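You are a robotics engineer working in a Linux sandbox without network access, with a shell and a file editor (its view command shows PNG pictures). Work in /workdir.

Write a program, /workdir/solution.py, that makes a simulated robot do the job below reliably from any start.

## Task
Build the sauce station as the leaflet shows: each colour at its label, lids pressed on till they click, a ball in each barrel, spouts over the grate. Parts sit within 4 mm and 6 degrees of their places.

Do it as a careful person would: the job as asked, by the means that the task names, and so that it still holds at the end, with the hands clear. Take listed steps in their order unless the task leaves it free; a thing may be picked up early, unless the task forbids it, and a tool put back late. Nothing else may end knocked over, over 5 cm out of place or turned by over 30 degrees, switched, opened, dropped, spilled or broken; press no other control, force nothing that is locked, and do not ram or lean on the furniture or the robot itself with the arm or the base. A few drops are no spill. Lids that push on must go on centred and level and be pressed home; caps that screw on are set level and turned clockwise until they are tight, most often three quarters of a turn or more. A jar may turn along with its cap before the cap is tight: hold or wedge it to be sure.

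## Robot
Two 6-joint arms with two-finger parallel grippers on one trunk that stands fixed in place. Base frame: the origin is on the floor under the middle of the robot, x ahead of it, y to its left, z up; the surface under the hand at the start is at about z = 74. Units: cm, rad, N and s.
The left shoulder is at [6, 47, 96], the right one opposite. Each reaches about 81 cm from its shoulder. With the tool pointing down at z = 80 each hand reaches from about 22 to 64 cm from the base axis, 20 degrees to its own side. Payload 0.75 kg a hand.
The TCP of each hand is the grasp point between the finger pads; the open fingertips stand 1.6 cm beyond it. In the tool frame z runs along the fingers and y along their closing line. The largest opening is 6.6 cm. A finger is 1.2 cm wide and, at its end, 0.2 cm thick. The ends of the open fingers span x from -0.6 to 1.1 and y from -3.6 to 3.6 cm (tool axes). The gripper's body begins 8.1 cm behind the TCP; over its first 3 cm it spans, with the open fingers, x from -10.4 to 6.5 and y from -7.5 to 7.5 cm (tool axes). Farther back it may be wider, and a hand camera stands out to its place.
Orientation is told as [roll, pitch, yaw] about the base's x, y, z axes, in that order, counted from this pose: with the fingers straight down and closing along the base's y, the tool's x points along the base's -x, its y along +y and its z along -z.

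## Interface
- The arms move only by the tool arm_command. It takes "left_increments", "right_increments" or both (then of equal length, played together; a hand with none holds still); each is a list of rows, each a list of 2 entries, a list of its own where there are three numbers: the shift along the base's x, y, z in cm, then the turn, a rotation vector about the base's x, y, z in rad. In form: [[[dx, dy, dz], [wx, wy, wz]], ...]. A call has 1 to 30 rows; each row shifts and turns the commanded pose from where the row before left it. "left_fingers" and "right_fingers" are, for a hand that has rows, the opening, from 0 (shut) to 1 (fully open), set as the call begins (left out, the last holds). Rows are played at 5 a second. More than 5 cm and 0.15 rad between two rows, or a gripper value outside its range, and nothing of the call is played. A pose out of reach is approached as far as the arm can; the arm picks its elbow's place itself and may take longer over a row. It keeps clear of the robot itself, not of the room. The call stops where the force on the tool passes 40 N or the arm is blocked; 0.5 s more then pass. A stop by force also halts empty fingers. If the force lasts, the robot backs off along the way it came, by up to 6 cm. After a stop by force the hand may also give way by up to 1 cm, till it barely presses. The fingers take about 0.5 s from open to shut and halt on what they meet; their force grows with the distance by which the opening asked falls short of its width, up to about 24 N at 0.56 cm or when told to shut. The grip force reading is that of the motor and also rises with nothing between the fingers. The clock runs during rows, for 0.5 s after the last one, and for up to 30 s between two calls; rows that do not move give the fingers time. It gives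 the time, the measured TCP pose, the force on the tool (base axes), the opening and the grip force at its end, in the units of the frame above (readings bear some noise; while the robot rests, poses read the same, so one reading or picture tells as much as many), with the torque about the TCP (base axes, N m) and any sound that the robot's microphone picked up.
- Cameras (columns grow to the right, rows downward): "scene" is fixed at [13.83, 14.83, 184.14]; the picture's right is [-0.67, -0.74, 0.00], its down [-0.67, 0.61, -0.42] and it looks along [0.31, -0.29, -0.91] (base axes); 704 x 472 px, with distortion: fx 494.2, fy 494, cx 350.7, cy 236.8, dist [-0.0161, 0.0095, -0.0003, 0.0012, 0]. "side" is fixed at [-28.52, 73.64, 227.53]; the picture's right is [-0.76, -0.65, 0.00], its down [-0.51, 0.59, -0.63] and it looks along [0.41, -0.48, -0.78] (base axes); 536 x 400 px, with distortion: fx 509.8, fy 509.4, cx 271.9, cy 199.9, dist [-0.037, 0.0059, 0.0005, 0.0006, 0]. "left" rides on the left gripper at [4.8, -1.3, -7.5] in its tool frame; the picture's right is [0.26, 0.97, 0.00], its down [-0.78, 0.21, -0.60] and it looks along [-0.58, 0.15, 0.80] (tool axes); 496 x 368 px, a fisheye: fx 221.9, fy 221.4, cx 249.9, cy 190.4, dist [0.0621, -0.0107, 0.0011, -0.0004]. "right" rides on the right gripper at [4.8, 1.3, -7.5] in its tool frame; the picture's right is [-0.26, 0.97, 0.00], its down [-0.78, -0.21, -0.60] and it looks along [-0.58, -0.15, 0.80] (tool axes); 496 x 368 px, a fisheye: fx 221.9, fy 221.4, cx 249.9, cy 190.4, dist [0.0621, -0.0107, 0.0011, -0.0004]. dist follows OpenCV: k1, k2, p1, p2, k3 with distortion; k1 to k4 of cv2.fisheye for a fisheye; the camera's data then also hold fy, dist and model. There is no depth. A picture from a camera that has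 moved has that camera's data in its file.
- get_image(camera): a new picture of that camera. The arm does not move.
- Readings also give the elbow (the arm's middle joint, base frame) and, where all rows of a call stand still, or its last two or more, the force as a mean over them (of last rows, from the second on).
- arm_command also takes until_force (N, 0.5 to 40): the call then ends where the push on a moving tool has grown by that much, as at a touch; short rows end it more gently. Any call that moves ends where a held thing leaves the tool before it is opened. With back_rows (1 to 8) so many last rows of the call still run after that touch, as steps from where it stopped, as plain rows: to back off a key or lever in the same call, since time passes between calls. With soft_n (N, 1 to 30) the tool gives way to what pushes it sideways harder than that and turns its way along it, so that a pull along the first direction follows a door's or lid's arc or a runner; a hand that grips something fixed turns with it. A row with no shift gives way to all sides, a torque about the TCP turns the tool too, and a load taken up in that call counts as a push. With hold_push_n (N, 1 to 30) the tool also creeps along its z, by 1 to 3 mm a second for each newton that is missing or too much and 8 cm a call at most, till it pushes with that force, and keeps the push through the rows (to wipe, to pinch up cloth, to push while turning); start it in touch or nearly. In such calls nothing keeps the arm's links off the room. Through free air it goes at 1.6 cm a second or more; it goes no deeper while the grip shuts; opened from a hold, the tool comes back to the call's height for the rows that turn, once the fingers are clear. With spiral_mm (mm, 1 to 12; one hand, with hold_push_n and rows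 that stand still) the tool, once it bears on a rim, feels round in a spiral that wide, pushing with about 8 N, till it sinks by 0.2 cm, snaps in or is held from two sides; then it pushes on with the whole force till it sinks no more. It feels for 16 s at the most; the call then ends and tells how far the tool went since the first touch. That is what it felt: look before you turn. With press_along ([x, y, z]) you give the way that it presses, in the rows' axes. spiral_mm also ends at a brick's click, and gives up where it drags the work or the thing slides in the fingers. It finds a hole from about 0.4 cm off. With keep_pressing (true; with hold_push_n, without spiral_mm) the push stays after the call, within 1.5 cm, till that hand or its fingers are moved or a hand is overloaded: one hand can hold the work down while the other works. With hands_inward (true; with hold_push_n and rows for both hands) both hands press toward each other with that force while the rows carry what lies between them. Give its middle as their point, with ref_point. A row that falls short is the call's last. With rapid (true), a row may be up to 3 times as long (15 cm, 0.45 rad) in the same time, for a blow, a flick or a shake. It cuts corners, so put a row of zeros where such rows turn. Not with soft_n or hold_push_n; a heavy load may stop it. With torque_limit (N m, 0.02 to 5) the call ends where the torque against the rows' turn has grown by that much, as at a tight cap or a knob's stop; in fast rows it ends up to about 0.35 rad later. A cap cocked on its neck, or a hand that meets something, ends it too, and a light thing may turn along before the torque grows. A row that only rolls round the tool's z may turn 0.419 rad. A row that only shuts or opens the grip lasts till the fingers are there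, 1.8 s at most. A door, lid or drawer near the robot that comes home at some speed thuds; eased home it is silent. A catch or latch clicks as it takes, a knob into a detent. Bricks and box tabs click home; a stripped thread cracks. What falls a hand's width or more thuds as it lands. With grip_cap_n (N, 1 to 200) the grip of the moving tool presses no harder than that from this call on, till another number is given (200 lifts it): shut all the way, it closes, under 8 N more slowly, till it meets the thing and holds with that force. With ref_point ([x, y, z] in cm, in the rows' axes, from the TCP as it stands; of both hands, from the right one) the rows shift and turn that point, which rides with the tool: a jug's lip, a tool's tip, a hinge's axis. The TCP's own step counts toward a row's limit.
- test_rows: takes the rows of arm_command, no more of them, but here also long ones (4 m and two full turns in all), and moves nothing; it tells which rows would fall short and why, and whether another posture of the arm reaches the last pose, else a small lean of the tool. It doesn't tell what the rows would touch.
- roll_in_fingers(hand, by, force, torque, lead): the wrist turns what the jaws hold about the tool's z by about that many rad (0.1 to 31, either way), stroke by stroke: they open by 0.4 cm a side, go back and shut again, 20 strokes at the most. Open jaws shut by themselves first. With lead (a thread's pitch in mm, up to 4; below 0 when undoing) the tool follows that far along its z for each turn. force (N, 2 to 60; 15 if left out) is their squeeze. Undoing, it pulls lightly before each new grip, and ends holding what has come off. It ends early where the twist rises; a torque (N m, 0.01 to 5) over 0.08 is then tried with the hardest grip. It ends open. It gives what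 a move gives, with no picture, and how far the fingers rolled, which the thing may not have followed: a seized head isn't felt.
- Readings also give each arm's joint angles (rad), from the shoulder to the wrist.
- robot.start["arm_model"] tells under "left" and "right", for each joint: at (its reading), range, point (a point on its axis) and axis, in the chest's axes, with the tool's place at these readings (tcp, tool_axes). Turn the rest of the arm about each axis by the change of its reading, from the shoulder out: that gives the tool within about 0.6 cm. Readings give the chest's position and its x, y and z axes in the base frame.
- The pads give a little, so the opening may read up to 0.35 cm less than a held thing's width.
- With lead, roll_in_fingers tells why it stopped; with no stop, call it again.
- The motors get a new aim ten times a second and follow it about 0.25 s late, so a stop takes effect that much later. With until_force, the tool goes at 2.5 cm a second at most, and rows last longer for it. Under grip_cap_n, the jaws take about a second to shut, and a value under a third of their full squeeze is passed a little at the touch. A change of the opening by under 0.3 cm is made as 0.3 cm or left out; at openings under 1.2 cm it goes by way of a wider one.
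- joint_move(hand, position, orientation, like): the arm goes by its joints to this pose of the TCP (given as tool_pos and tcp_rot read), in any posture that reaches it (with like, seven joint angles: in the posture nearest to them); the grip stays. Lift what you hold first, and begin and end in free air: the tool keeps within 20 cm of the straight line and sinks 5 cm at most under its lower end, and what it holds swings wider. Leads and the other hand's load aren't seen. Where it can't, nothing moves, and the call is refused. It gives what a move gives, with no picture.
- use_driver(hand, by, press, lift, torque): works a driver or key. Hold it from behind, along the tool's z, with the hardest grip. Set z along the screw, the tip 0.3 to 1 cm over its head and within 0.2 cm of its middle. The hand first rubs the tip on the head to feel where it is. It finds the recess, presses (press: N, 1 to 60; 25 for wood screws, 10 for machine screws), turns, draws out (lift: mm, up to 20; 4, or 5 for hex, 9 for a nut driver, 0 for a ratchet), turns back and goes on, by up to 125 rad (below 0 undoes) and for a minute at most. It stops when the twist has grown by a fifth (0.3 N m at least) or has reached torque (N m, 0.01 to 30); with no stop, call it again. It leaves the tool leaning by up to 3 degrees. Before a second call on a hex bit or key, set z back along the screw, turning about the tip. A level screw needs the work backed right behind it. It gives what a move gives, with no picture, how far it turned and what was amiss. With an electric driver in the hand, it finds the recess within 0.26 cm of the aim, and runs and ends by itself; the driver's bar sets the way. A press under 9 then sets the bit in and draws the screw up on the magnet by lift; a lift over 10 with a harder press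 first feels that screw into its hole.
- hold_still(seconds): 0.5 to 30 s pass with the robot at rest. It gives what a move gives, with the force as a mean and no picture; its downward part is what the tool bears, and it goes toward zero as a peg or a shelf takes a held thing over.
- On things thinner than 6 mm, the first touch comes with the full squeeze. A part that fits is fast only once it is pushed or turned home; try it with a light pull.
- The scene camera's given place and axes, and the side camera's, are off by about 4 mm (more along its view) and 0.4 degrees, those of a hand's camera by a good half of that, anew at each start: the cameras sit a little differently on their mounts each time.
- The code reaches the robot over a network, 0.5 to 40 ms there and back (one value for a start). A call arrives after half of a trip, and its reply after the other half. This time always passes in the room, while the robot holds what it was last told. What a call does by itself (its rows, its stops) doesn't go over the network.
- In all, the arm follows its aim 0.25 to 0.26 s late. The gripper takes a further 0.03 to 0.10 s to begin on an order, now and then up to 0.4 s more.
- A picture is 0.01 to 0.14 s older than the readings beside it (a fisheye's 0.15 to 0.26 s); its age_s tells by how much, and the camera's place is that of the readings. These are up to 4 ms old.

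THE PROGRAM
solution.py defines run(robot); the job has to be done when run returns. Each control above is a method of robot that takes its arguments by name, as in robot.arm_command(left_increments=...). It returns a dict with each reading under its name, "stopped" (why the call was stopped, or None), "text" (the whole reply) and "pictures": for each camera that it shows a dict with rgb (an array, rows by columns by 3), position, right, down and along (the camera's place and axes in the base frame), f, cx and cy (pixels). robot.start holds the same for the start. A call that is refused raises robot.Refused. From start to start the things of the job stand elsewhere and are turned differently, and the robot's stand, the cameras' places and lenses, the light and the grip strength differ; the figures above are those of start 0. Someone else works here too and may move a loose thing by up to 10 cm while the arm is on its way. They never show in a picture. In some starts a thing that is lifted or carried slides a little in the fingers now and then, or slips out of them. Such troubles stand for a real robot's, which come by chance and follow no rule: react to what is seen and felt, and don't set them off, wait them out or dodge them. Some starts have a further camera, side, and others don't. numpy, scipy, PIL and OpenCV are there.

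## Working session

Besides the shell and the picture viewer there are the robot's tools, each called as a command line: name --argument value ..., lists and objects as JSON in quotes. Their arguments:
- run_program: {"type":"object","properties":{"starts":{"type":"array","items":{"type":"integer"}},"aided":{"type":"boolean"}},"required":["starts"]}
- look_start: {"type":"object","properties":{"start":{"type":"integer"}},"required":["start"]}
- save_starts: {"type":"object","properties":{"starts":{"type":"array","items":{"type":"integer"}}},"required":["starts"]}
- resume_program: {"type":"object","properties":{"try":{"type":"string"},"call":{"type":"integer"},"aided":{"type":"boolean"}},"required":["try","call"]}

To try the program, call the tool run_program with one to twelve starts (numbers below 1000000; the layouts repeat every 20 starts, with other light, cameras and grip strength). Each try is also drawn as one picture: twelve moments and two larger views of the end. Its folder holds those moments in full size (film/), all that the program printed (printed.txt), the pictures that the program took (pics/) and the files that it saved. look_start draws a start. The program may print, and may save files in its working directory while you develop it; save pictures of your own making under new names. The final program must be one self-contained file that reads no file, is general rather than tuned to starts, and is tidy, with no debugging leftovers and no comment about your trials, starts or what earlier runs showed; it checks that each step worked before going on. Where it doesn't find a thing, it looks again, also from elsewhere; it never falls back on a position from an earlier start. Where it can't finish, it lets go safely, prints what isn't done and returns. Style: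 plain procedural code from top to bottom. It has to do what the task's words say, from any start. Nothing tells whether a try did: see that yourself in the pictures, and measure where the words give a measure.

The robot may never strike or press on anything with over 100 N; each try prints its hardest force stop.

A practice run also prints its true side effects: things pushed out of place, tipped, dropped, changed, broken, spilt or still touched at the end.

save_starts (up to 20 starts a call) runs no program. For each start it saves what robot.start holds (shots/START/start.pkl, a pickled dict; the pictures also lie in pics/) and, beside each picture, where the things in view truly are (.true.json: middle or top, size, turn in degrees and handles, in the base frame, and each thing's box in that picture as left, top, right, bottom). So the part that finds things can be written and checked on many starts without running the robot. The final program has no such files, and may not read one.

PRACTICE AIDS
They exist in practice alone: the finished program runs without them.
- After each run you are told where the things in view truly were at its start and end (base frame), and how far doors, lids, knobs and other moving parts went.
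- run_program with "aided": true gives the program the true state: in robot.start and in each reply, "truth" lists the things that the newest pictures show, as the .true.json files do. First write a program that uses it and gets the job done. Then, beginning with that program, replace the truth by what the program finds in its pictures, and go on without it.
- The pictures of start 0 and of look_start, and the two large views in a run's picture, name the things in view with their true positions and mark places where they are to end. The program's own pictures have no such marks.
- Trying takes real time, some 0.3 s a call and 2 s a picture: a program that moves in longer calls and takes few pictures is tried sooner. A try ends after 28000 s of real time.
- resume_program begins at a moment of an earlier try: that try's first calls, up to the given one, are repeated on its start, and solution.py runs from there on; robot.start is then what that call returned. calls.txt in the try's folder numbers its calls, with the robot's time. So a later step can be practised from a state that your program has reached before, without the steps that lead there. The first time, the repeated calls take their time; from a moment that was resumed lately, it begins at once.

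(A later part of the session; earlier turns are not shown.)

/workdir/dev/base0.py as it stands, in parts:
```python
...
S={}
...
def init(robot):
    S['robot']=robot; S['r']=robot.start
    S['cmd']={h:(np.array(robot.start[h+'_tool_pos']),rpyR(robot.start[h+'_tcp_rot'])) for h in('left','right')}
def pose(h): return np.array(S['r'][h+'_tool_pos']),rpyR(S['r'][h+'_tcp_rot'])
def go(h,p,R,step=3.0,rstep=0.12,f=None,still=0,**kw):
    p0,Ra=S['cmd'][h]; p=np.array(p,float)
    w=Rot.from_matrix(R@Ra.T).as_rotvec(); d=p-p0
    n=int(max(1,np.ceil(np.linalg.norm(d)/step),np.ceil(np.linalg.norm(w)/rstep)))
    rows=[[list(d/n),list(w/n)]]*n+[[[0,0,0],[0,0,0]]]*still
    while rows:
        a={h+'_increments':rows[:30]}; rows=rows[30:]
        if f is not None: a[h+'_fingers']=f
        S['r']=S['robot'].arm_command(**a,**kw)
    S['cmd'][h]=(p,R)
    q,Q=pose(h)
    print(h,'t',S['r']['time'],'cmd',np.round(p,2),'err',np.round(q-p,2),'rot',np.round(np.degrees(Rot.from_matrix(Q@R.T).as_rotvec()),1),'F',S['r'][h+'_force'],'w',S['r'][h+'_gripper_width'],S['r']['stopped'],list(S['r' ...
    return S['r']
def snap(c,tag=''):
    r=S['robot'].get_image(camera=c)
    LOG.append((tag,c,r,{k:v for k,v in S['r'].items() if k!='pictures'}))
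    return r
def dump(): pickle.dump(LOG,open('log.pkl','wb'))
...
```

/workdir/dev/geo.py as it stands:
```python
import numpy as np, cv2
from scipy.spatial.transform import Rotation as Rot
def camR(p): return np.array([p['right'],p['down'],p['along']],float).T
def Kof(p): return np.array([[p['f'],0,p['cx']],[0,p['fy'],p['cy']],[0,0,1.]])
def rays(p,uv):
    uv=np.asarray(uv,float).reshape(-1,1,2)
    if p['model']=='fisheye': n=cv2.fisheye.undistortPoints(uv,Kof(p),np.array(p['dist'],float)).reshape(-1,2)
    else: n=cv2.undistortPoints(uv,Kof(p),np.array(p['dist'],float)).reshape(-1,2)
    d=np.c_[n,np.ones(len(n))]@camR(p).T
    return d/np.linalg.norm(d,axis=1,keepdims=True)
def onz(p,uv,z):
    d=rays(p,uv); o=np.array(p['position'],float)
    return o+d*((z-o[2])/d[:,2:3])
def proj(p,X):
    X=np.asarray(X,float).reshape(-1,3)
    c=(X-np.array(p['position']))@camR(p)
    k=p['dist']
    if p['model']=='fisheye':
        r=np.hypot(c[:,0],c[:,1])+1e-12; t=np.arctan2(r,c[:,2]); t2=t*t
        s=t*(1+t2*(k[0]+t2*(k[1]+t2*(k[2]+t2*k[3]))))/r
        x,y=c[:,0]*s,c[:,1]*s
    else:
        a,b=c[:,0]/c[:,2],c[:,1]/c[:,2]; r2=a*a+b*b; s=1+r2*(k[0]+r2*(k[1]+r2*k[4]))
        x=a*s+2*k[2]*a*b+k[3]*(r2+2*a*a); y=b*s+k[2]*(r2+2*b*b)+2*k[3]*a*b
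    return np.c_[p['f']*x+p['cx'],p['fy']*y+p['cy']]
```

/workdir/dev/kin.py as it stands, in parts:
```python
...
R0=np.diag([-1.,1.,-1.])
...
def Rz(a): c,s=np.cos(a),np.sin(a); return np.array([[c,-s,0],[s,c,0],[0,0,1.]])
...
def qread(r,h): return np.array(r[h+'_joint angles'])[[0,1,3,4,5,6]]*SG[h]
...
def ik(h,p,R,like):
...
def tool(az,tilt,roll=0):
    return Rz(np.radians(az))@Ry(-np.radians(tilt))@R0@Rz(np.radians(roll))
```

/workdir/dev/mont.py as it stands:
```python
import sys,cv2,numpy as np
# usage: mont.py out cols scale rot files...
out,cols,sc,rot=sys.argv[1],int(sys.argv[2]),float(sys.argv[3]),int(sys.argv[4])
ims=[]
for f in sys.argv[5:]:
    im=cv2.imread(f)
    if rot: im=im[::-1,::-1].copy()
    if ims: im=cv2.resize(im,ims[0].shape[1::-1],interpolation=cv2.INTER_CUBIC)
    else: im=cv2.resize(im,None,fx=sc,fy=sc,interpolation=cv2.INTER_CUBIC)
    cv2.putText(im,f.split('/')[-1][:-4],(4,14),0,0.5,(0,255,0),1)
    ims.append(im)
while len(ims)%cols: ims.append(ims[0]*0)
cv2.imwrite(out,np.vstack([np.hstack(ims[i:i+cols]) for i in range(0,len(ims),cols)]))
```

```bash
cd /workdir; sed -i "s/^    print(h,'t',S/    if 0: print(h,'t',S/" dev/base0.py; cat dev/kin.py dev/base0.py > solution.py; cat >> solution.py <<'E'
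def run(robot):
    init(robot)
    T=robot.start['truth']
    def get(n): return np.array(sorted([t['centre'] for t in T if t['name']==n],key=lambda c:c[1]))
    st=get('sauce station')[0]; ba=get('pump barrel')[1]; sp=get('pump spring')[1]; pl=get('red plunger')[0]; ja=get('red sauce jar')[0]; bl=get('valve ball')[1]
    def sync(h,p,R):
        S['r']=robot.joint_move(hand=h,position=list(map(float,p)),orientation=list(Rot.from_matrix(R@R0).as_euler('xyz')))
        S['cmd'][h]=(np.array(p,float),R); print(h,S['r']['time'],np.round(pose(h)[0]-p,2),S['r']['stopped'])
    def view(h,p,R,via=None):
        p=np.array(p,float)
        if ik(h,p,R,qread(S['r'],h)) is None: print('skip',h,p); return
        if via:
            q=S['cmd'][h][0].copy(); q[2]=max(q[2],via); go(h,q,S['cmd'][h][1]); go(h,[p[0],p[1],max(via,p[2])],R)
        go(h,p,R,still=2); snap(h)
        if S['r']['stopped']: print(S['r']['stopped'])
    sync('left',[35,30,100],tool(-20,0)); sync('right',[38,-35,103],tool(0,0))
    snap('scene')
    def at(c,dx,dy,z): return [c[0]+dx,c[1]+dy,z]
    h='right'
    view(h,at(ba,0,0,97),tool(20,0)); view(h,at(ba,0,0,91),tool(20,20)); view(h,at(pl,-2,0,91),tool(20,10));view(h,at(pl,-3,0,90),tool(-20,30))
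    view(h,at(pl,1,10,84),tool(-90,35),via=94); view(h,at(ba,0,12,85),tool(-90,30)); view(h,at(sp,-4,0,81),tool(0,30),via=94)
    view(h,at(ba,-5,-3,85),tool(0,40),via=92); view(h,at(ba,6,-14,81),tool(0,10),via=94); view(h,at(ba,-5,-14,82),tool(10,20)); view(h,at(ba,0,-17,88),tool(70,0),via=92)
    view(h,at(st,0,0,92),tool(45,20),via=95); view(h,at(st,2,-6,86),tool(45,35)); view(h,at(st,3,3,87),tool(45,45)); view(h,at(st,-6,0,82),tool(10,30));view(h,at(st,-4,-4,95),tool(0,0))
    view(h,at(st,0,-4,92),tool(100,20)); view(h,at(st,2,-2,90),tool(45,35,170)); view(h,at(st,0,-4,90),tool(45,30,90)); view(h,at(st,0,-4,90),tool(45,30,0));view(h,at(st,0,-4,90),tool(45,30,-90))
    go(h,[35,-38,103],tool(0,0))
    h='left'
    view(h,at(bl,8,0,95),tool(-20,0)); view(h,at(bl,0,0,80),tool(-20,10)); view(h,at(bl,0,0,79.5),tool(-20,35)); view(h,at(bl,7,0,80),tool(-10,25)); view(h,at(ja,-6,0,87),tool(-20,35))
    view(h,at(ja,-1,0,90),tool(-20,20)); view(h,at(ja,-8,3,92),tool(-60,20)); view(h,at(ja,-10,-6,92),tool(30,10))
    view(h,at(st,0,3,92),tool(-45,25),via=95); view(h,at(st,2,8,86),tool(-45,35)); view(h,at(st,3,0,87),tool(-45,45)); view(h,at(st,-6,0,82),tool(-20,35));view(h,at(st,-8,8,95),tool(0,0))
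    view(h,at(st,0,6,92),tool(-100,25)); view(h,at(st,2,4,90),tool(-45,35,-170)); view(h,at(st,0,6,90),tool(-45,30,-90)); view(h,at(st,0,6,90),tool(-45,30,0));view(h,at(st,0,6,90),tool(-45,30,90))
    snap('scene')
    dump()
E
```

```text
(no output)
```

run_program --starts '[1,0]' --aided true

```text
start 1: the program ran to its end; ended at 109 s after 97 calls; force stops 0; side effects: none; picture: runs/004_start1/film.png
truly, at the start (base frame, cm): sauce station middle [43.6, -4.4, 77.3], turned -88.0 degrees; brown sauce jar middle [53.8, 17.5, 79.4], turned -90.0 degrees; pump barrel middle [40.7, -24.7, 80.4], turned -87.0 degrees; valve ball middle [34.8, 33.2, 75.2], turned -90.0 degrees; pump spring middle [33.2, -25.7, 76.6], turned -87.0 degrees; brown plunger middle [52.0, -37.3, 79.1], turned -87.0 degrees; yellow sauce jar middle [53.8, 34.9, 79.4], turned -90.0 degrees; pump barrel middle [41.0, -31.3, 80.4], turned -87.0 degrees; valve ball middle [34.8, 26.2, 75.2], turned -90.0 degrees; pump spring middle [33.5, -32.1, 76.6], turned -87.0 degrees; yellow plunger middle [51.3, -24.1, 79.1], turned -87.0 degrees; red sauce jar middle [53.8, 26.2, 79.4], turned -90.0 degrees; pump barrel middle [41.4, -37.9, 80.4], turned -87.0 degrees; valve ball middle [34.8, 19.2, 75.2], turned -90.0 degrees; pump spring middle [33.9, -38.4, 76.6], turned -87.0 degrees; red plunger middle [51.6, -30.7, 79.1], turned -87.0 degrees
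truly, at the end (base frame, cm): sauce station middle [43.6, -4.4, 77.3], turned -88.0 degrees; brown sauce jar middle [53.8, 17.5, 79.4], turned -90.0 degrees; pump barrel middle [40.7, -24.7, 80.4], turned -87.0 degrees; valve ball middle [34.8, 33.2, 75.2], turned -90.0 degrees; pump spring middle [33.2, -25.7, 76.6], turned -87.0 degrees; brown plunger middle [52.0, -37.3, 79.1], turned -87.0 degrees; yellow sauce jar middle [53.8, 34.9, 79.4], turned -90.0 degrees; pump barrel middle [41.0, -31.3, 80.4], turned -87.0 degrees; valve ball middle [34.8, 26.2, 75.2], turned -90.0 degrees; pump spring middle [33.6, -32.1, 76.6], turned -87.0 degrees; yellow plunger middle [51.2, -24.0, 79.0], turned -90.0 degrees; red sauce jar middle [53.8, 26.2, 79.4], turned -90.0 degrees; pump barrel middle [41.4, -37.9, 80.4], turned -87.0 degrees; valve ball middle [34.8, 19.2, 75.2], turned -90.0 degrees; pump spring middle [33.9, -38.4, 76.6], turned -87.0 degrees; red plunger middle [51.6, -30.7, 79.1], turned -87.0 degrees
left 2.0 [ 0.05 -0.18 -1.05] None
right 3.0 [ 0.03 -0.2   0.1 ] None

start 0: the program ran to its end; ended at 110 s after 89 calls; force stops 0; side effects: none; picture: runs/004_start0/film.png
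truly, at the start (base frame, cm): sauce station middle [50.4, -8.9, 77.3], turned -95.0 degrees; brown sauce jar middle [59.7, 12.4, 79.4], turned -93.0 degrees; pump barrel middle [44.5, -30.9, 80.4], turned -87.0 degrees; valve ball middle [41.5, 29.1, 75.2], turned -93.0 degrees; pump spring middle [37.0, -31.8, 76.6], turned -87.0 degrees; brown plunger middle [55.8, -43.6, 79.1], turned -87.0 degrees; yellow sauce jar middle [60.6, 29.8, 79.4], turned -93.0 degrees; pump barrel middle [44.8, -37.5, 80.4], turned -87.0 degrees; valve ball middle [41.2, 22.1, 75.2], turned -93.0 degrees; pump spring middle [37.4, -38.2, 76.6], turned -87.0 degrees; yellow plunger middle [55.1, -30.4, 79.1], turned -87.0 degrees; red sauce jar middle [60.1, 21.1, 79.4], turned -93.0 degrees; pump barrel middle [45.1, -44.1, 80.4], turned -87.0 degrees; valve ball middle [40.8, 15.1, 75.2], turned -93.0 degrees; pump spring middle [37.7, -44.5, 76.6], turned -87.0 degrees; red plunger middle [55.4, -37.0, 79.1], turned -87.0 degrees
truly, at the end (base frame, cm): sauce station middle [50.3, -9.0, 77.3], turned -96.0 degrees; brown sauce jar middle [59.7, 12.4, 79.4], turned -93.0 degrees; pump barrel middle [44.5, -30.9, 80.4], turned -87.0 degrees; valve ball middle [41.5, 29.1, 75.2], turned -93.0 degrees; pump spring middle [37.0, -31.8, 76.6], turned -87.0 degrees; brown plunger middle [55.8, -43.6, 79.1], turned -87.0 degrees; yellow sauce jar middle [60.6, 29.8, 79.4], turned -93.0 degrees; pump barrel middle [44.8, -37.5, 80.4], turned -87.0 degrees; valve ball middle [41.2, 22.1, 75.2], turned -93.0 degrees; pump spring middle [37.4, -38.2, 76.6], turned -87.0 degrees; yellow plunger middle [55.1, -30.5, 79.0], turned -86.0 degrees; red sauce jar middle [60.1, 21.1, 79.4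], turned -93.0 degrees; pump barrel middle [45.1, -44.1, 80.4], turned -89.0 degrees; pump spring middle [37.7, -44.5, 76.6], turned -87.0 degrees; red plunger middle [55.4, -37.0, 79.1], turned -87.0 degrees; drip grate middle [48.5, -51.2, 75.3], turned 3.0 degrees
left 1.9 [ 0.04 -0.18 -1.01] None
right 2.9 [ 0.38 -0.05 -1.1 ] None
skip left [50.4 -5.9 92. ]
skip left [42.4 -0.9 95. ]
skip left [50.4 -2.9 92. ]
```

```bash
cd /workdir; python3 -c "
import pickle,cv2,numpy as np,json
L=pickle.load(open('runs/004_start1/log.pkl','rb'))
seen=set()
for s in (0,1):
  for i,(t,c,p,r) in enumerate(pickle.load(open(f'runs/004_start{s}/log.pkl','rb'))):
    cv2.imwrite(f'tmp/v{s}_{i}.png',p['pictures'][c]['rgb'][...,::-1])
    for th in p['truth']:
        if (s,th['name']) not in seen and ('lid' in th['name'] or 'grate' in th['name']): print(s,i,th)
        seen.add((s,th['name']))
print(len(L),{n for s,n in seen})
"; python3 dev/mont.py tmp/a.png 3 1.25 1 tmp/v1_{3,5,6,7,8,9,10,13,14}.png; python3 dev/mont.py tmp/b.png 3 1.25 1 tmp/v1_{15,18,23,24,25,26,27,31,33}.png
```

```text
0 0 {'name': 'drip grate', 'centre': [48.5, -51.2, 75.3], 'size': [24.0, 5.0, 1.8], 'yaw': 3.0, 'tilt': 0, 'foot_top_z': [74.4, 76.2]}
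41 {'pump barrel', 'drip grate', 'valve ball', 'yellow sauce jar', 'sauce station', 'brown sauce jar', 'red sauce jar', 'brown plunger', 'yellow plunger', 'pump spring', 'red plunger'}
```

View /workdir/tmp/a.png

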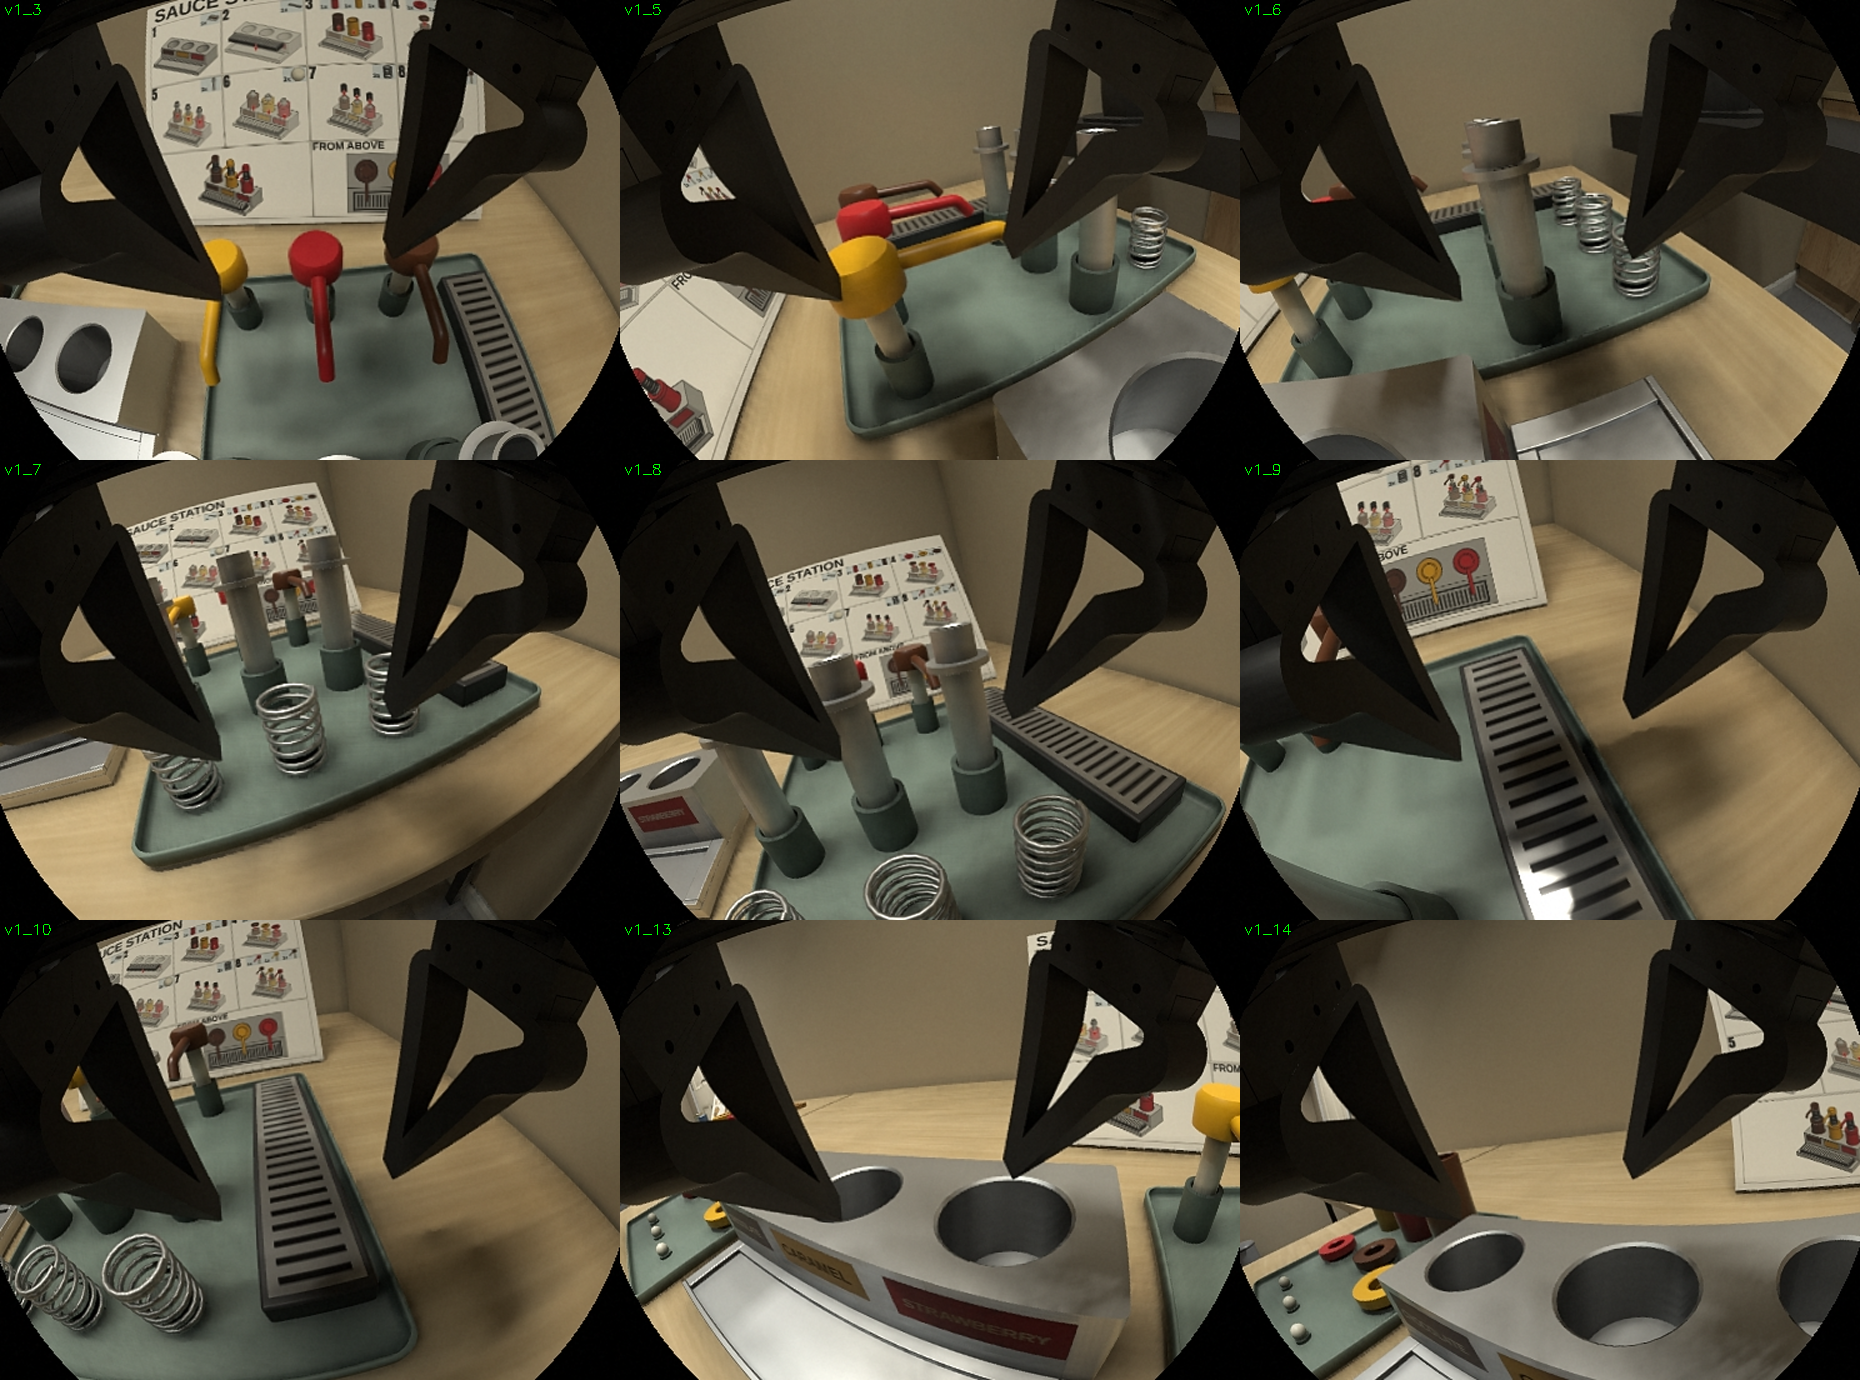

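View /workdir/tmp/b.png

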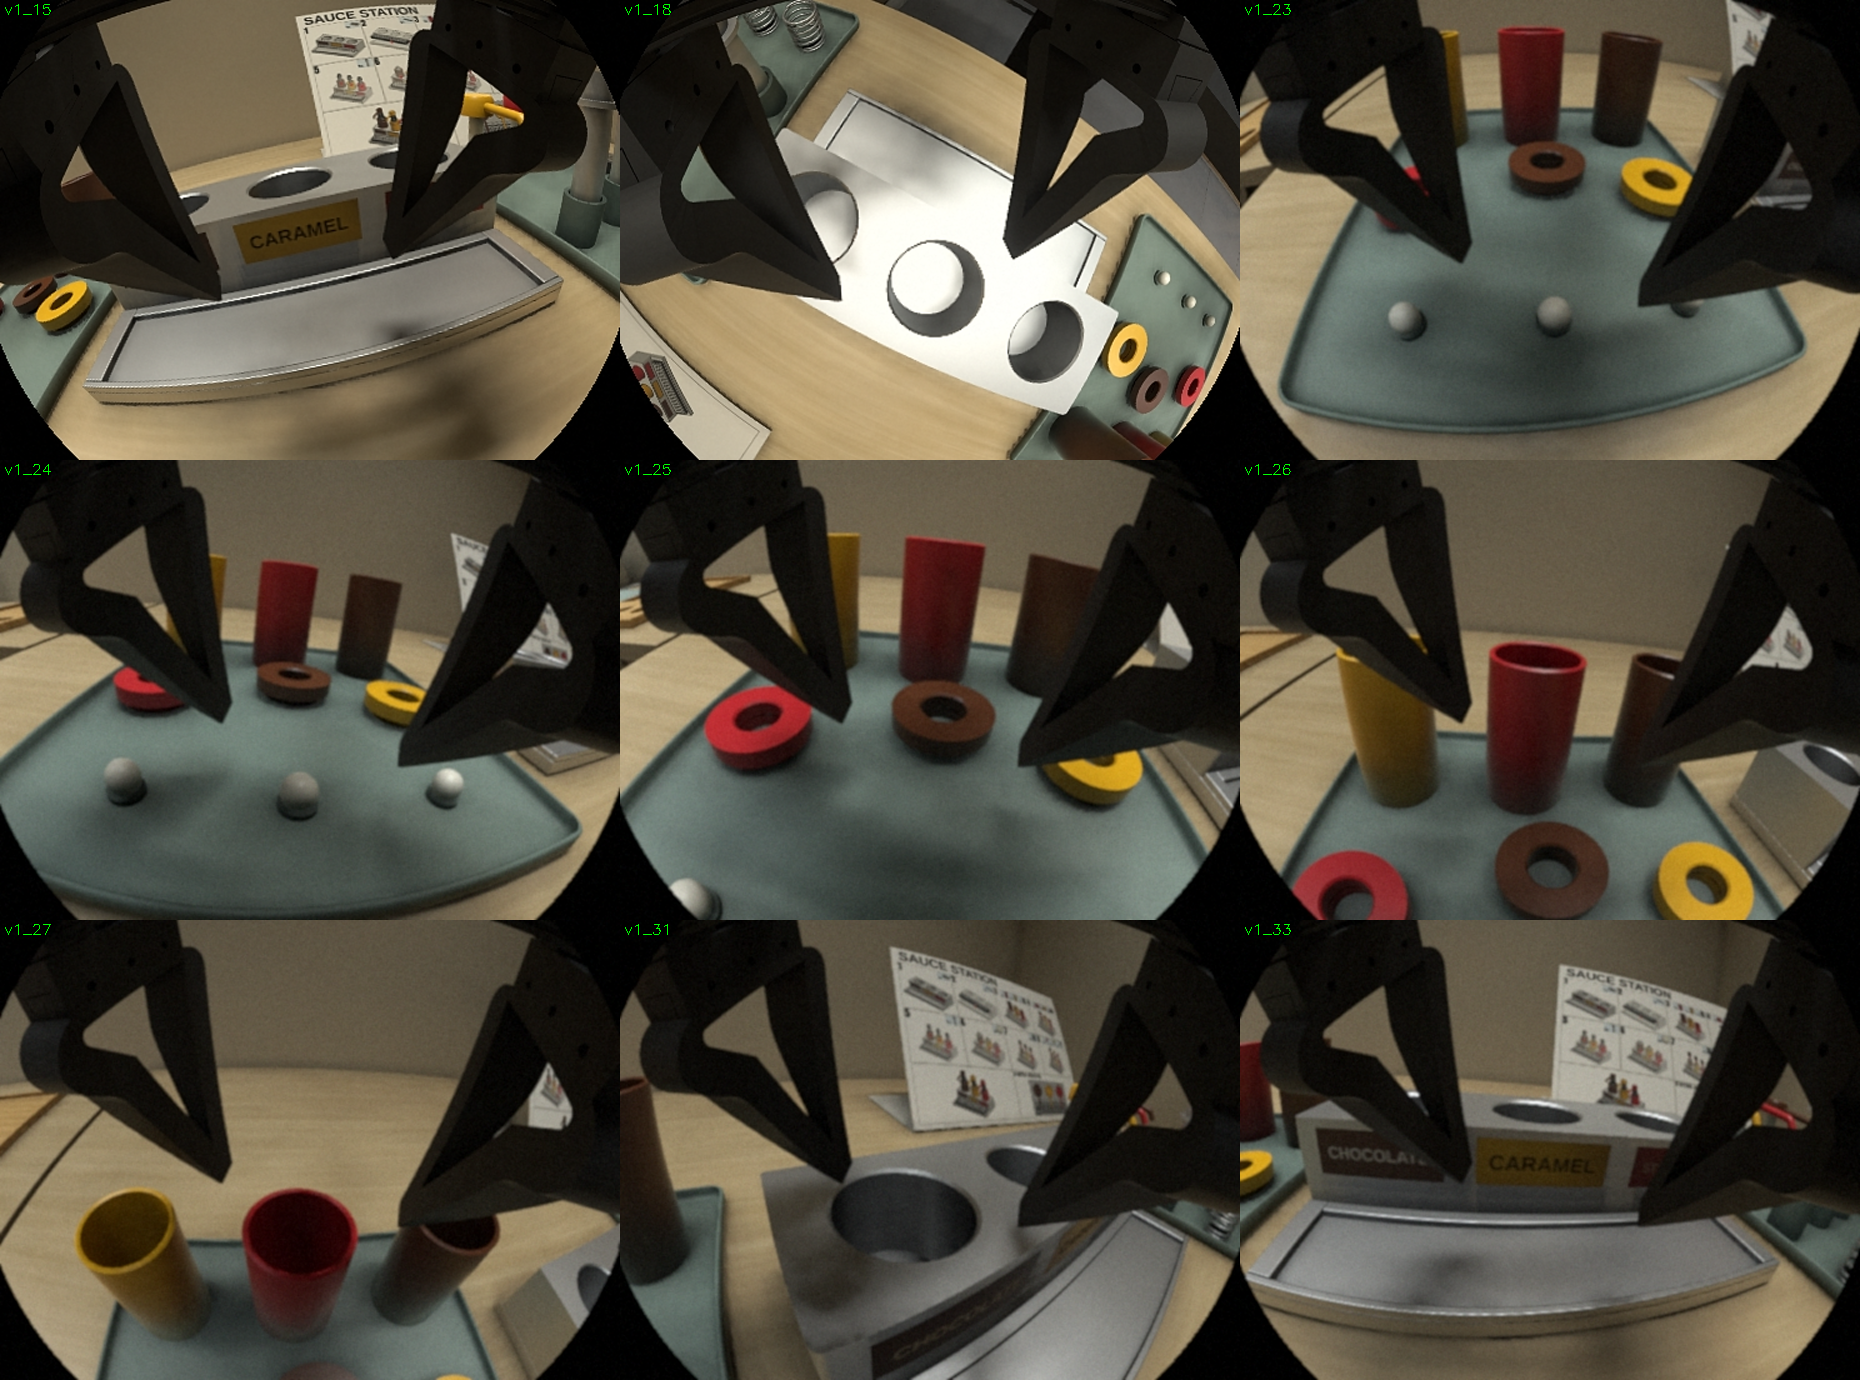

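```bash
cd /workdir; python3 -c "
import cv2,numpy as np
def crop(i,x,y,w,h,s,k=1):
    im=cv2.imread(f'tmp/v{k}_{i}.png')[::-1,::-1]; c=im[y:y+h,x:x+w].astype(np.float32); c=255*(c/255)**0.7
    return cv2.resize(c,None,fx=s,fy=s,interpolation=cv2.INTER_CUBIC).clip(0,255).astype(np.uint8)
a=np.hstack([crop(15,50,190,120,140,4),crop(15,350,150,120,140,4),crop(24,190,140,120,140,4)])
b=np.hstack([crop(24,60,200,120,140,4),crop(7,180,150,120,140,4),crop(6,150,80,120,140,4)])
cv2.imwrite('tmp/a.png',np.vstack([a,b]))
"
```

```text
(no output)
```

View /workdir/tmp/a.png

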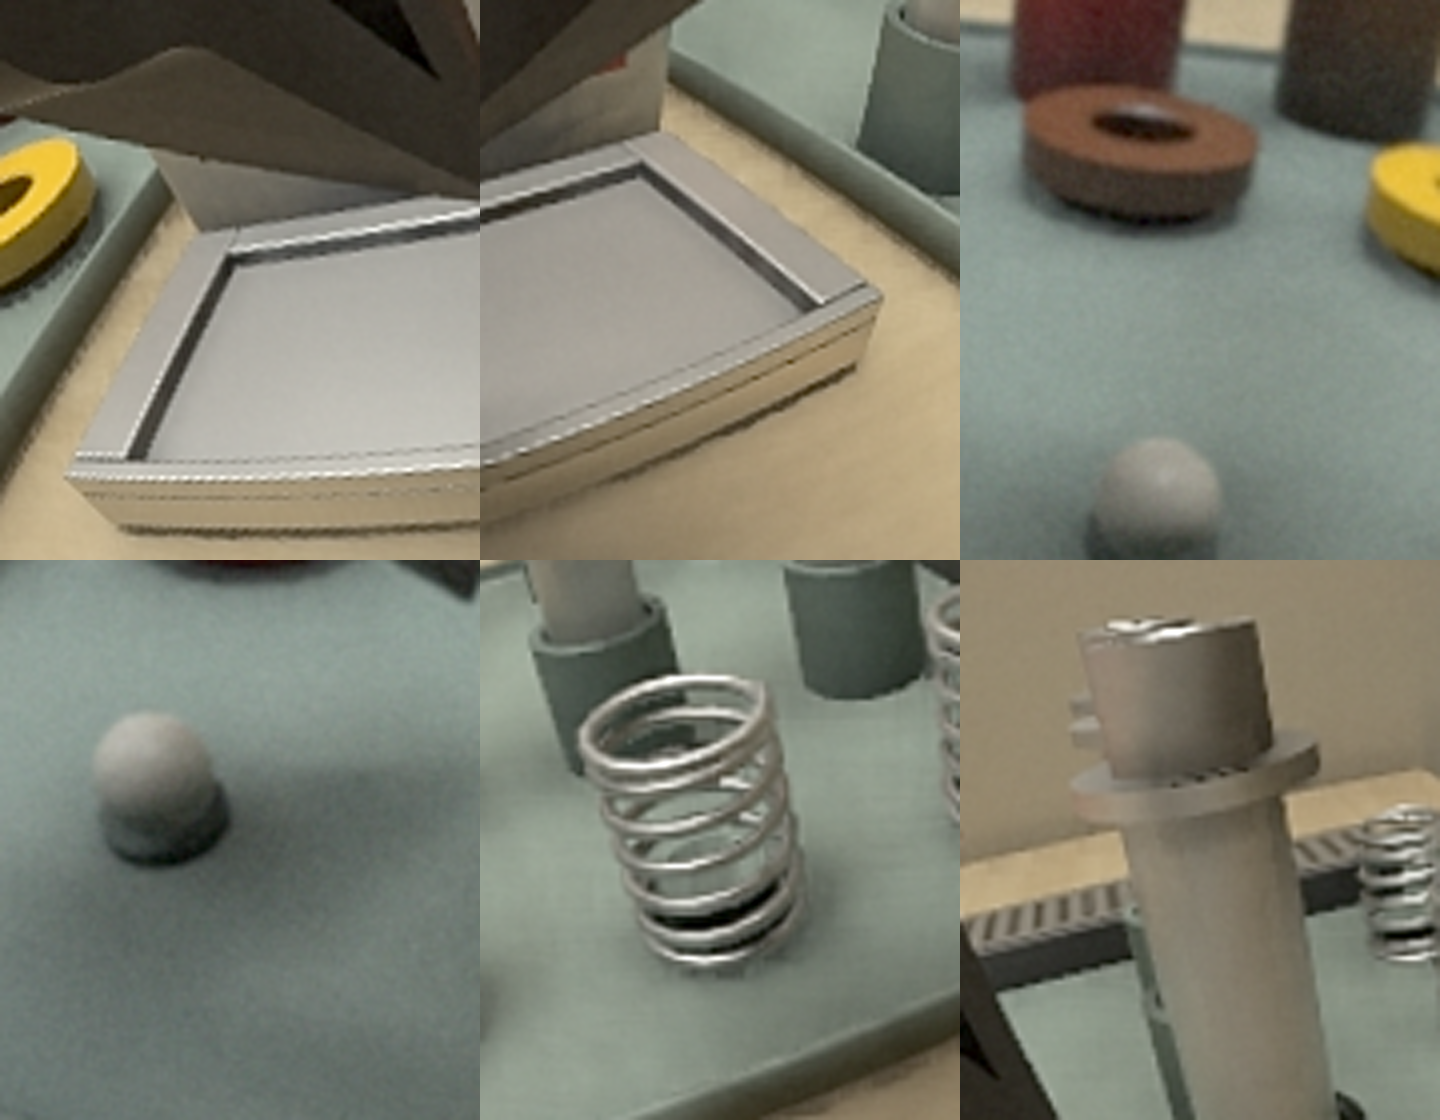

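```bash
cd /workdir; cat > dev/fit0.py <<'E'
import numpy as np, cv2, pickle, json
from scipy.spatial.transform import Rotation as Rot
from kin import *
from geo import camR
def T4(R,p): M=np.eye(4); M[:3,:3]=R; M[:3,3]=p; return M
def ex(v): return T4(cv2.Rodrigues(np.array(v[3:6],float))[0],v[:3])
def lg(M): return np.r_[M[:3,3],Rot.from_matrix(M[:3,:3]).as_rotvec()]
inv=np.linalg.inv
def ap(M,P): return P@M[:3,:3].T+M[:3,3]
def pix(p,c):
    k=p['dist']
    if p['model']=='fisheye':
        r=np.hypot(c[:,0],c[:,1])+1e-12; t=np.arctan2(r,c[:,2]); t2=t*t
        s=t*(1+t2*(k[0]+t2*(k[1]+t2*(k[2]+t2*k[3]))))/r
        x,y=c[:,0]*s,c[:,1]*s
    else:
        a,b=c[:,0]/c[:,2],c[:,1]/c[:,2]; r2=a*a+b*b; s=1+r2*(k[0]+r2*(k[1]+r2*k[4]))
        x=a*s+2*k[2]*a*b+k[3]*(r2+2*a*a); y=b*s+k[2]*(r2+2*b*b)+2*k[3]*a*b
    return np.c_[p['f']*x+p['cx'],p['fy']*y+p['cy']]
D=dict(sL=13.5,sH=6.6,sB=7.65,sF=-0.85,hy=3.4,hp=8.6,hr=3.05,tL=13.0,tF=-7.65,tH=1.6,rL=12.2,rF=-7.2,rB=-1.6,rZ=1.2,
 lbW=3.3,lb0=3.3,lb1=5.9,
 jr=2.75,ji=2.45,lr=2.75,li=1.3,l0=0.7,l1=1.6,
 br=1.15,nr=1.2,bi=0.85,fr=1.8,f0=9.9,f1=10.3,kr=1.55,kh=3.2,
 pr=1.8,p0=7.6,p1=9.5,rr=0.75,qr=1.2,qh=3.2,sz=8.6,sy=7.0,sr=0.5,
 wr=1.7,w1=4.5,gL=12,gW=2.5,gH=1.8,ar=0.75,
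 Lx0=-13,Lx1=13,Ly0=-4,Ly1=23,Lz=0.8,Rx0=-10.5,Rx1=17,Ry0=-11,Ry1=15,Rz=0.8,
 gx=13.8,gy=2.6,ly=9.5,lp=8.4)
def rect(x0,x1,y0,y1,z,c=0.,n=40): return [('line',(x0+c,y,z),(x1-c,y,z),n) for y in(y0,y1)]+[('line',(x,y0+c,z),(x,y1-c,z),n//2) for x in(x0,x1)]
def model(kind,D):
    g=type('G',(),D)
    if kind=='station':
        E=rect(-g.sL,g.sL,g.sF,g.sB,g.sH,.5)+[('ring',g.hr,(x,g.hy,g.sH),36) for x in(-g.hp,0,g.hp)]
        E+=[('line',(-g.tL,g.tF,g.tH),(g.tL,g.tF,g.tH),40)]+[('line',(s*g.tL,g.tF,g.tH),(s*g.tL,g.sF,g.tH),12) for s in(-1,1)]
        E+=rect(-g.rL,g.rL,g.rF,g.rB,g.rZ,.2,30)
        E+=[('line',(-g.tL,g.tF,0),(g.tL,g.tF,0),30)]+[('line',(s*g.sL,g.sF,0),(s*g.sL,g.sB,0),12) for s in(-1,1)]
        for x in(-g.hp,0,g.hp): E+=[('line',(x-g.lbW,g.sF,z),(x+g.lbW,g.sF,z),10) for z in(g.lb0,g.lb1)]+[('line',(x+s*g.lbW,g.sF,g.lb0),(x+s*g.lbW,g.sF,g.lb1),5) for s in(-1,1)]
        S=[('box',(-g.sL,g.sF,0),(g.sL,g.sB,g.sH)),('box',(-g.tL,g.tF,0),(g.tL,g.sF,g.rZ)),('box',(-g.tL,g.tF,0),(g.tL,g.rF-.05,g.tH)),('box',(-g.tL,g.tF,0),(-g.rL-.05,g.sF,g.tH)),('box',(g.rL+.05,g.tF,0),(g.tL,g.sF,g.tH)),('box',(-g.tL,g.rB+.05,0),(g.tL,g.sF,g.tH))]
    if kind=='jar':
        E=[('ring',g.jr,(0,0,10),40),('ring',g.ji,(0,0,10),30),('ring',g.jr,(0,0,0),30),('side',g.jr,0.2,9.8,16)]; S=[('cyl',g.jr,0,10)]
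    if kind=='lid':
        E=[('ring',g.lr,(0,0,g.l1),40),('ring',g.li,(0,0,g.l1),24),('ring',g.lr,(0,0,g.l0),40)]; S=[('cyl',g.lr,g.l0,g.l1)]
    if kind=='barrel':
        E=[('ring',g.nr,(0,0,12),24),('ring',g.bi,(0,0,12),20),('ring',g.fr,(0,0,g.f1),30),('ring',g.fr,(0,0,g.f0),30),('side',g.br,0,g.f0,16),('side',g.nr,g.f1+.1,11.9,5)]; S=[('cyl',g.br,0,g.f0),('cyl',g.nr,g.f1,12),('cyl',g.fr,g.f0,g.f1)]
    if kind=='plunger':
        E=[('ring',g.pr,(0,0,g.p1),30),('ring',g.pr,(0,0,g.p0),30),('side',g.pr,g.p0+.2,g.p1-.2,4),('side',g.rr,0,g.p0,14),('rod',g.sr,(0,-2,g.sz),(0,-g.sy+.5,g.sz),10)]; S=[('cyl',g.rr,0,g.p0),('cyl',g.pr,g.p0,g.p1),('box',(-.35,-g.sy,g.sz-.35),(.35,0,g.sz+.35))]
    if kind=='spring':
        E=[('ring',g.wr,(0,0,g.w1-.15),30)]; S=[('cyl',g.wr,0,g.w1-.15)]
    if kind=='ball':
        E=[('ball',g.ar,20)]; S=[('cyl',.5,-.5,.5)]
    if kind=='grate':
        E=rect(-g.gL,g.gL,-g.gW,g.gW,g.gH,.3,30)+rect(-g.gL,g.gL,-g.gW,g.gW,0,.3,30); S=[('box',(-g.gL,-g.gW,0),(g.gL,g.gW,g.gH))]
    if kind=='ltray': E=rect(g.Lx0,g.Lx1,g.Ly0,g.Ly1,g.Lz,1.2,40); S=[]
    if kind=='rtray': E=rect(g.Rx0,g.Rx1,g.Ry0,g.Ry1,g.Rz,1.2,40); S=[]
    if kind=='ksock': E=[('ring',g.kr,(0,0,g.kh),24),('ring',g.kr,(0,0,0),24),('side',g.kr,.1,g.kh-.1,6)]; S=[('cyl',g.kr,0,g.kh)]
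    if kind=='qsock': E=[('ring',g.qr,(0,0,g.qh),24),('ring',g.qr,(0,0,0),24),('side',g.qr,.1,g.qh-.1,6)]; S=[('cyl',g.qr,0,g.qh)]
    return E,S
def samples(E,eye):
    P=[];T=[];I=[]
    for i,e in enumerate(E):
        n=e[-1]; u=(np.arange(n)+.5)/n
        if e[0]=='line':
            a,b=np.array(e[1],float),np.array(e[2],float); p=a+u[:,None]*(b-a); t=np.tile((b-a)/np.linalg.norm(b-a),(n,1))
        elif e[0]=='ring':
            c,s=np.cos(2*np.pi*u),np.sin(2*np.pi*u); p=np.c_[c,s,0*c]*e[1]+e[2]; t=np.c_[-s,c,0*c]
        elif e[0]=='ball':
            d=np.linalg.norm(eye); w=eye/d; a=np.cross(w,[.3,.5,.8]); a/=np.linalg.norm(a); b=np.cross(w,a); c,s=np.cos(2*np.pi*u)[:,None],np.sin(2*np.pi*u)[:,None]
            k=e[1]/d; p=e[1]*(k*w+np.sqrt(1-k*k)*(c*a+s*b)); t=c*b-s*a
        else:
            a,b=(np.array([0,0,e[2]],float),np.array([0,0,e[3]],float)) if e[0]=='side' else (np.array(e[2],float),np.array(e[3],float))
            ax=(b-a)/np.linalg.norm(b-a); w=eye-a; w-=ax*(w@ax); d=np.linalg.norm(w); w/=d; k=min(e[1]/d,.99); v=np.cross(ax,w)*np.sqrt(1-k*k)
            m=a+u[:,None]*(b-a); p=np.r_[m+e[1]*(k*w+v),m+e[1]*(k*w-v)]; t=np.tile(ax,(2*n,1))
        P.append(p);T.append(t);I.append(np.full(len(p),i))
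    return np.vstack(P),np.vstack(T),np.concatenate(I)
def hidden(S,P,eye,m):
    d=eye-P; out=np.zeros(len(P),bool); d=np.where(abs(d)<1e-9,1e-9,d)
    for s in S:
        if s[0]=='box':
            a=(np.array(s[1])-m-P)/d; b=(np.array(s[2])+m-P)/d; lo=np.minimum(a,b).max(1); hi=np.maximum(a,b).min(1)
        else:
            a=(s[2]-m-P[:,2])/d[:,2]; b=(s[3]+m-P[:,2])/d[:,2]
            A=(d[:,:2]**2).sum(1); B=(P[:,:2]*d[:,:2]).sum(1); C=(P[:,:2]**2).sum(1)-(s[1]+m)**2; q=B*B-A*C; r=np.sqrt(np.maximum(q,0))
            lo=np.maximum(np.minimum(a,b),(-B-r)/A); hi=np.where(q>0,np.minimum(np.maximum(a,b),(-B+r)/A),-1)
        out|=(hi>np.maximum(lo,0))&(lo<1)
    return out
def prep(p):
    im=np.sqrt(p['rgb'].astype(np.float32)+8)*16
    p['im']=cv2.GaussianBlur(im,(0,0),0.7); return p
def visible(p,C,objs,D):
    out=[]; mods=[model(o['kind'],D) for o in objs]; Wi=[inv(o['T']) for o in objs]; Ci=inv(C)
    for k,o in enumerate(objs):
        eye=ap(Wi[k],C[:3,3]); P,T,I=samples(mods[k][0],eye); M=Ci@o['T']; c=ap(M,P); uv=pix(p,c); h,w=p['mask'].shape
        ok=(c[:,2]>1)&(uv[:,0]>3)&(uv[:,0]<w-4)&(uv[:,1]>3)&(uv[:,1]<h-4)
        ok[ok]=p['mask'][uv[ok,1].astype(int),uv[ok,0].astype(int)]
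        if not ok.any(): continue
        ok&=~hidden(mods[k][1],P,eye,-.03)
        W=ap(o['T'],P)
        for j in range(len(objs)):
            if j!=k and mods[j][1] and ok.any(): ok[ok]=~hidden(mods[j][1],ap(Wi[j],W[ok]),ap(Wi[j],C[:3,3]),-.03)
        t=pix(p,ap(M,P+.01*T))-uv; t/=np.linalg.norm(t,axis=1,keepdims=True)+1e-12
        idx=np.nonzero(ok)[0]
        if len(idx): out.append(dict(k=k,idx=idx,uv=uv[idx],n=np.c_[t[idx,1],-t[idx,0]],P=P[idx],I=I[idx]))
    return out
def profile(p,uv,n,L):
    s=np.arange(-L-1,L+1.01,.5); t=np.c_[-n[:,1],n[:,0]]; pr=0
    for o in(-1.2,0,1.2):
        q=(uv+o*t)[:,None,:]+s[None,:,None]*n[:,None,:]
        pr=pr+cv2.remap(p['im'],q[...,0].astype(np.float32),q[...,1].astype(np.float32),cv2.INTER_LINEAR,borderMode=cv2.BORDER_REPLICATE)/3
    g=np.linalg.norm(pr[:,2:]-pr[:,:-2],axis=2)
    return s[1:-1],g
def search(p,uv,n,L):
    s,g=profile(p,uv,n,L); m=g[:,1:-1]; pk=(m>=g[:,:-2])&(m>g[:,2:])&(m>3)
    sc=pk*np.sqrt(m)*np.exp(-.5*(s[1:-1]/(.6*L))**2); j=sc.argmax(1); r=np.arange(len(uv)); ok=sc[r,j]>0
    a,b,c=g[r,j],g[r,j+1],g[r,j+2]
    return s[j+1]+.25*(a-c)/np.minimum(a-2*b+c,-1e-6),ok,b
def track(p,C,objs,D,Ls=(12,8,5,3,3),sig=(1,1,1,.08,.08,.08),C0=None):
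    if C0 is None: C0=C
    for L in Ls:
        V=visible(p,C,objs,D)
        if not V: return C,0,0
        uv=np.vstack([v['uv'] for v in V]); n=np.vstack([v['n'] for v in V]); W=np.vstack([ap(objs[v['k']]['T'],v['P']) for v in V])
        d,ok,g=search(p,uv,n,L); tg=uv+d[:,None]*n
        for it in range(3):
            f=lambda C:((pix(p,ap(inv(C),W))-tg)*n).sum(1)
            r=f(C); J=np.array([(f(C@ex(e*1e-4))-r)/1e-4 for e in np.eye(6)]).T
            sc=max(.5,L*.25); w=ok/(1+(r/sc)**2)**2/sc**2/4; Pi=np.diag(1/np.array(sig)**2)
            C=C@ex(-np.linalg.solve(J.T@(w[:,None]*J)+Pi,J.T@(w*r)+Pi@lg(inv(C0)@C)))
    return C,(ok&(abs(f(C))<1)).mean(),len(ok)
def draw(p,C,objs,D,s=2,flip=True):
    im=cv2.resize((255*(p['rgb'][...,::-1]/255.)**.75).astype(np.uint8),None,fx=s,fy=s,interpolation=cv2.INTER_CUBIC)
    for v in visible(p,C,objs,D):
        for u in v['uv']: cv2.circle(im,tuple(np.round(((u+.5)*s-.5)*16).astype(int)),12,(0,255,0),-1,cv2.LINE_AA,4)
    return im[::-1,::-1] if flip else im
def world(T,D):
    O=[]
    def add(kind,c,z,yaw,name=''): O.append(dict(kind=kind,T=T4(Rz(np.radians(yaw)),[c[0],c[1],z]),name=name))
    g=lambda n:sorted([t for t in T if n in t['name']],key=lambda t:-t['centre'][1])
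    t=g('station')[0]; add('station',t['centre'],74,t['yaw'])
    for t in g('jar'): add('jar',t['centre'],74.4,0,t['name'])
    for t in g('barrel'): add('barrel',t['centre'],74.4,0); add('ksock',t['centre'],74.4,0)
    for t in g('spring'): add('spring',t['centre'],74.4,0)
    for t in g('ball'): add('ball',t['centre'],75.25,0)
    for t in g('plunger'):
        a=np.radians(t['yaw']); c=np.array(t['centre'][:2])+3.05*np.array([-np.sin(a),np.cos(a)]); add('plunger',c,74.4,t['yaw'],t['name']); add('qsock',c,74.4,0)
    for kind,n in(('ltray','ball'),('rtray','barrel')):
        b=np.array([t['centre'] for t in g(n)]); v=b[2]-b[0]; add(kind,b.mean(0),74,np.degrees(np.arctan2(v[1],v[0])))
    L,R=O[-2]['T'],O[-1]['T']
    for x in(-1,0,1): add('lid',ap(L,np.array([x*D['lp'],D['ly'],0])),74.4,0)
    add('grate',ap(R,np.array([D['gx'],D['gy'],0])),74.4,np.degrees(np.arctan2(R[1,0],R[0,0]))+90)
    return O
def load(run,start):
    L=pickle.load(open(f'runs/{run}_start{start}/log.pkl','rb')); out=[]
    for c in('left','right','scene'):
        ims=[l[2]['pictures'][c]['rgb'].max(2) for l in L if l[1]==c]
        if not ims: continue
        m=np.percentile(ims,92,axis=0)>62 if c!='scene' else np.ones(ims[0].shape,bool)
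        m=cv2.erode(cv2.morphologyEx(m.astype(np.uint8),cv2.MORPH_OPEN,np.ones((15,15))),np.ones((9,9)))>0
        for i,l in enumerate(L):
            if l[1]==c: p=prep(l[2]['pictures'][c]); p.update(mask=m,cam=c,r=l[3],i=i,C0=T4(Rot.from_matrix(camR(p)).as_matrix(),p['position'])); out.append(p)
    return sorted(out,key=lambda p:p['i']),json.load(open(f'shots/{start}/pics/000_scene.true.json'))['things']
E
cat > tmp/t1.py <<'E'
import sys;sys.path.insert(0,'dev')
from fit0 import *
Ps,T=load('004',1); O=world(T,D)
ims=[draw(Ps[i],Ps[i]['C0'],O,D,1.5) for i in(1,12,22,30)]
cv2.imwrite('tmp/a.png',np.vstack([np.hstack(ims[:2]),np.hstack(ims[2:])]))
cv2.imwrite('tmp/b.png',draw(Ps[0],Ps[0]['C0'],O,D,3,False)[280:1200,500:1450])
E
python3 tmp/t1.py
```

```text
(no output)
```

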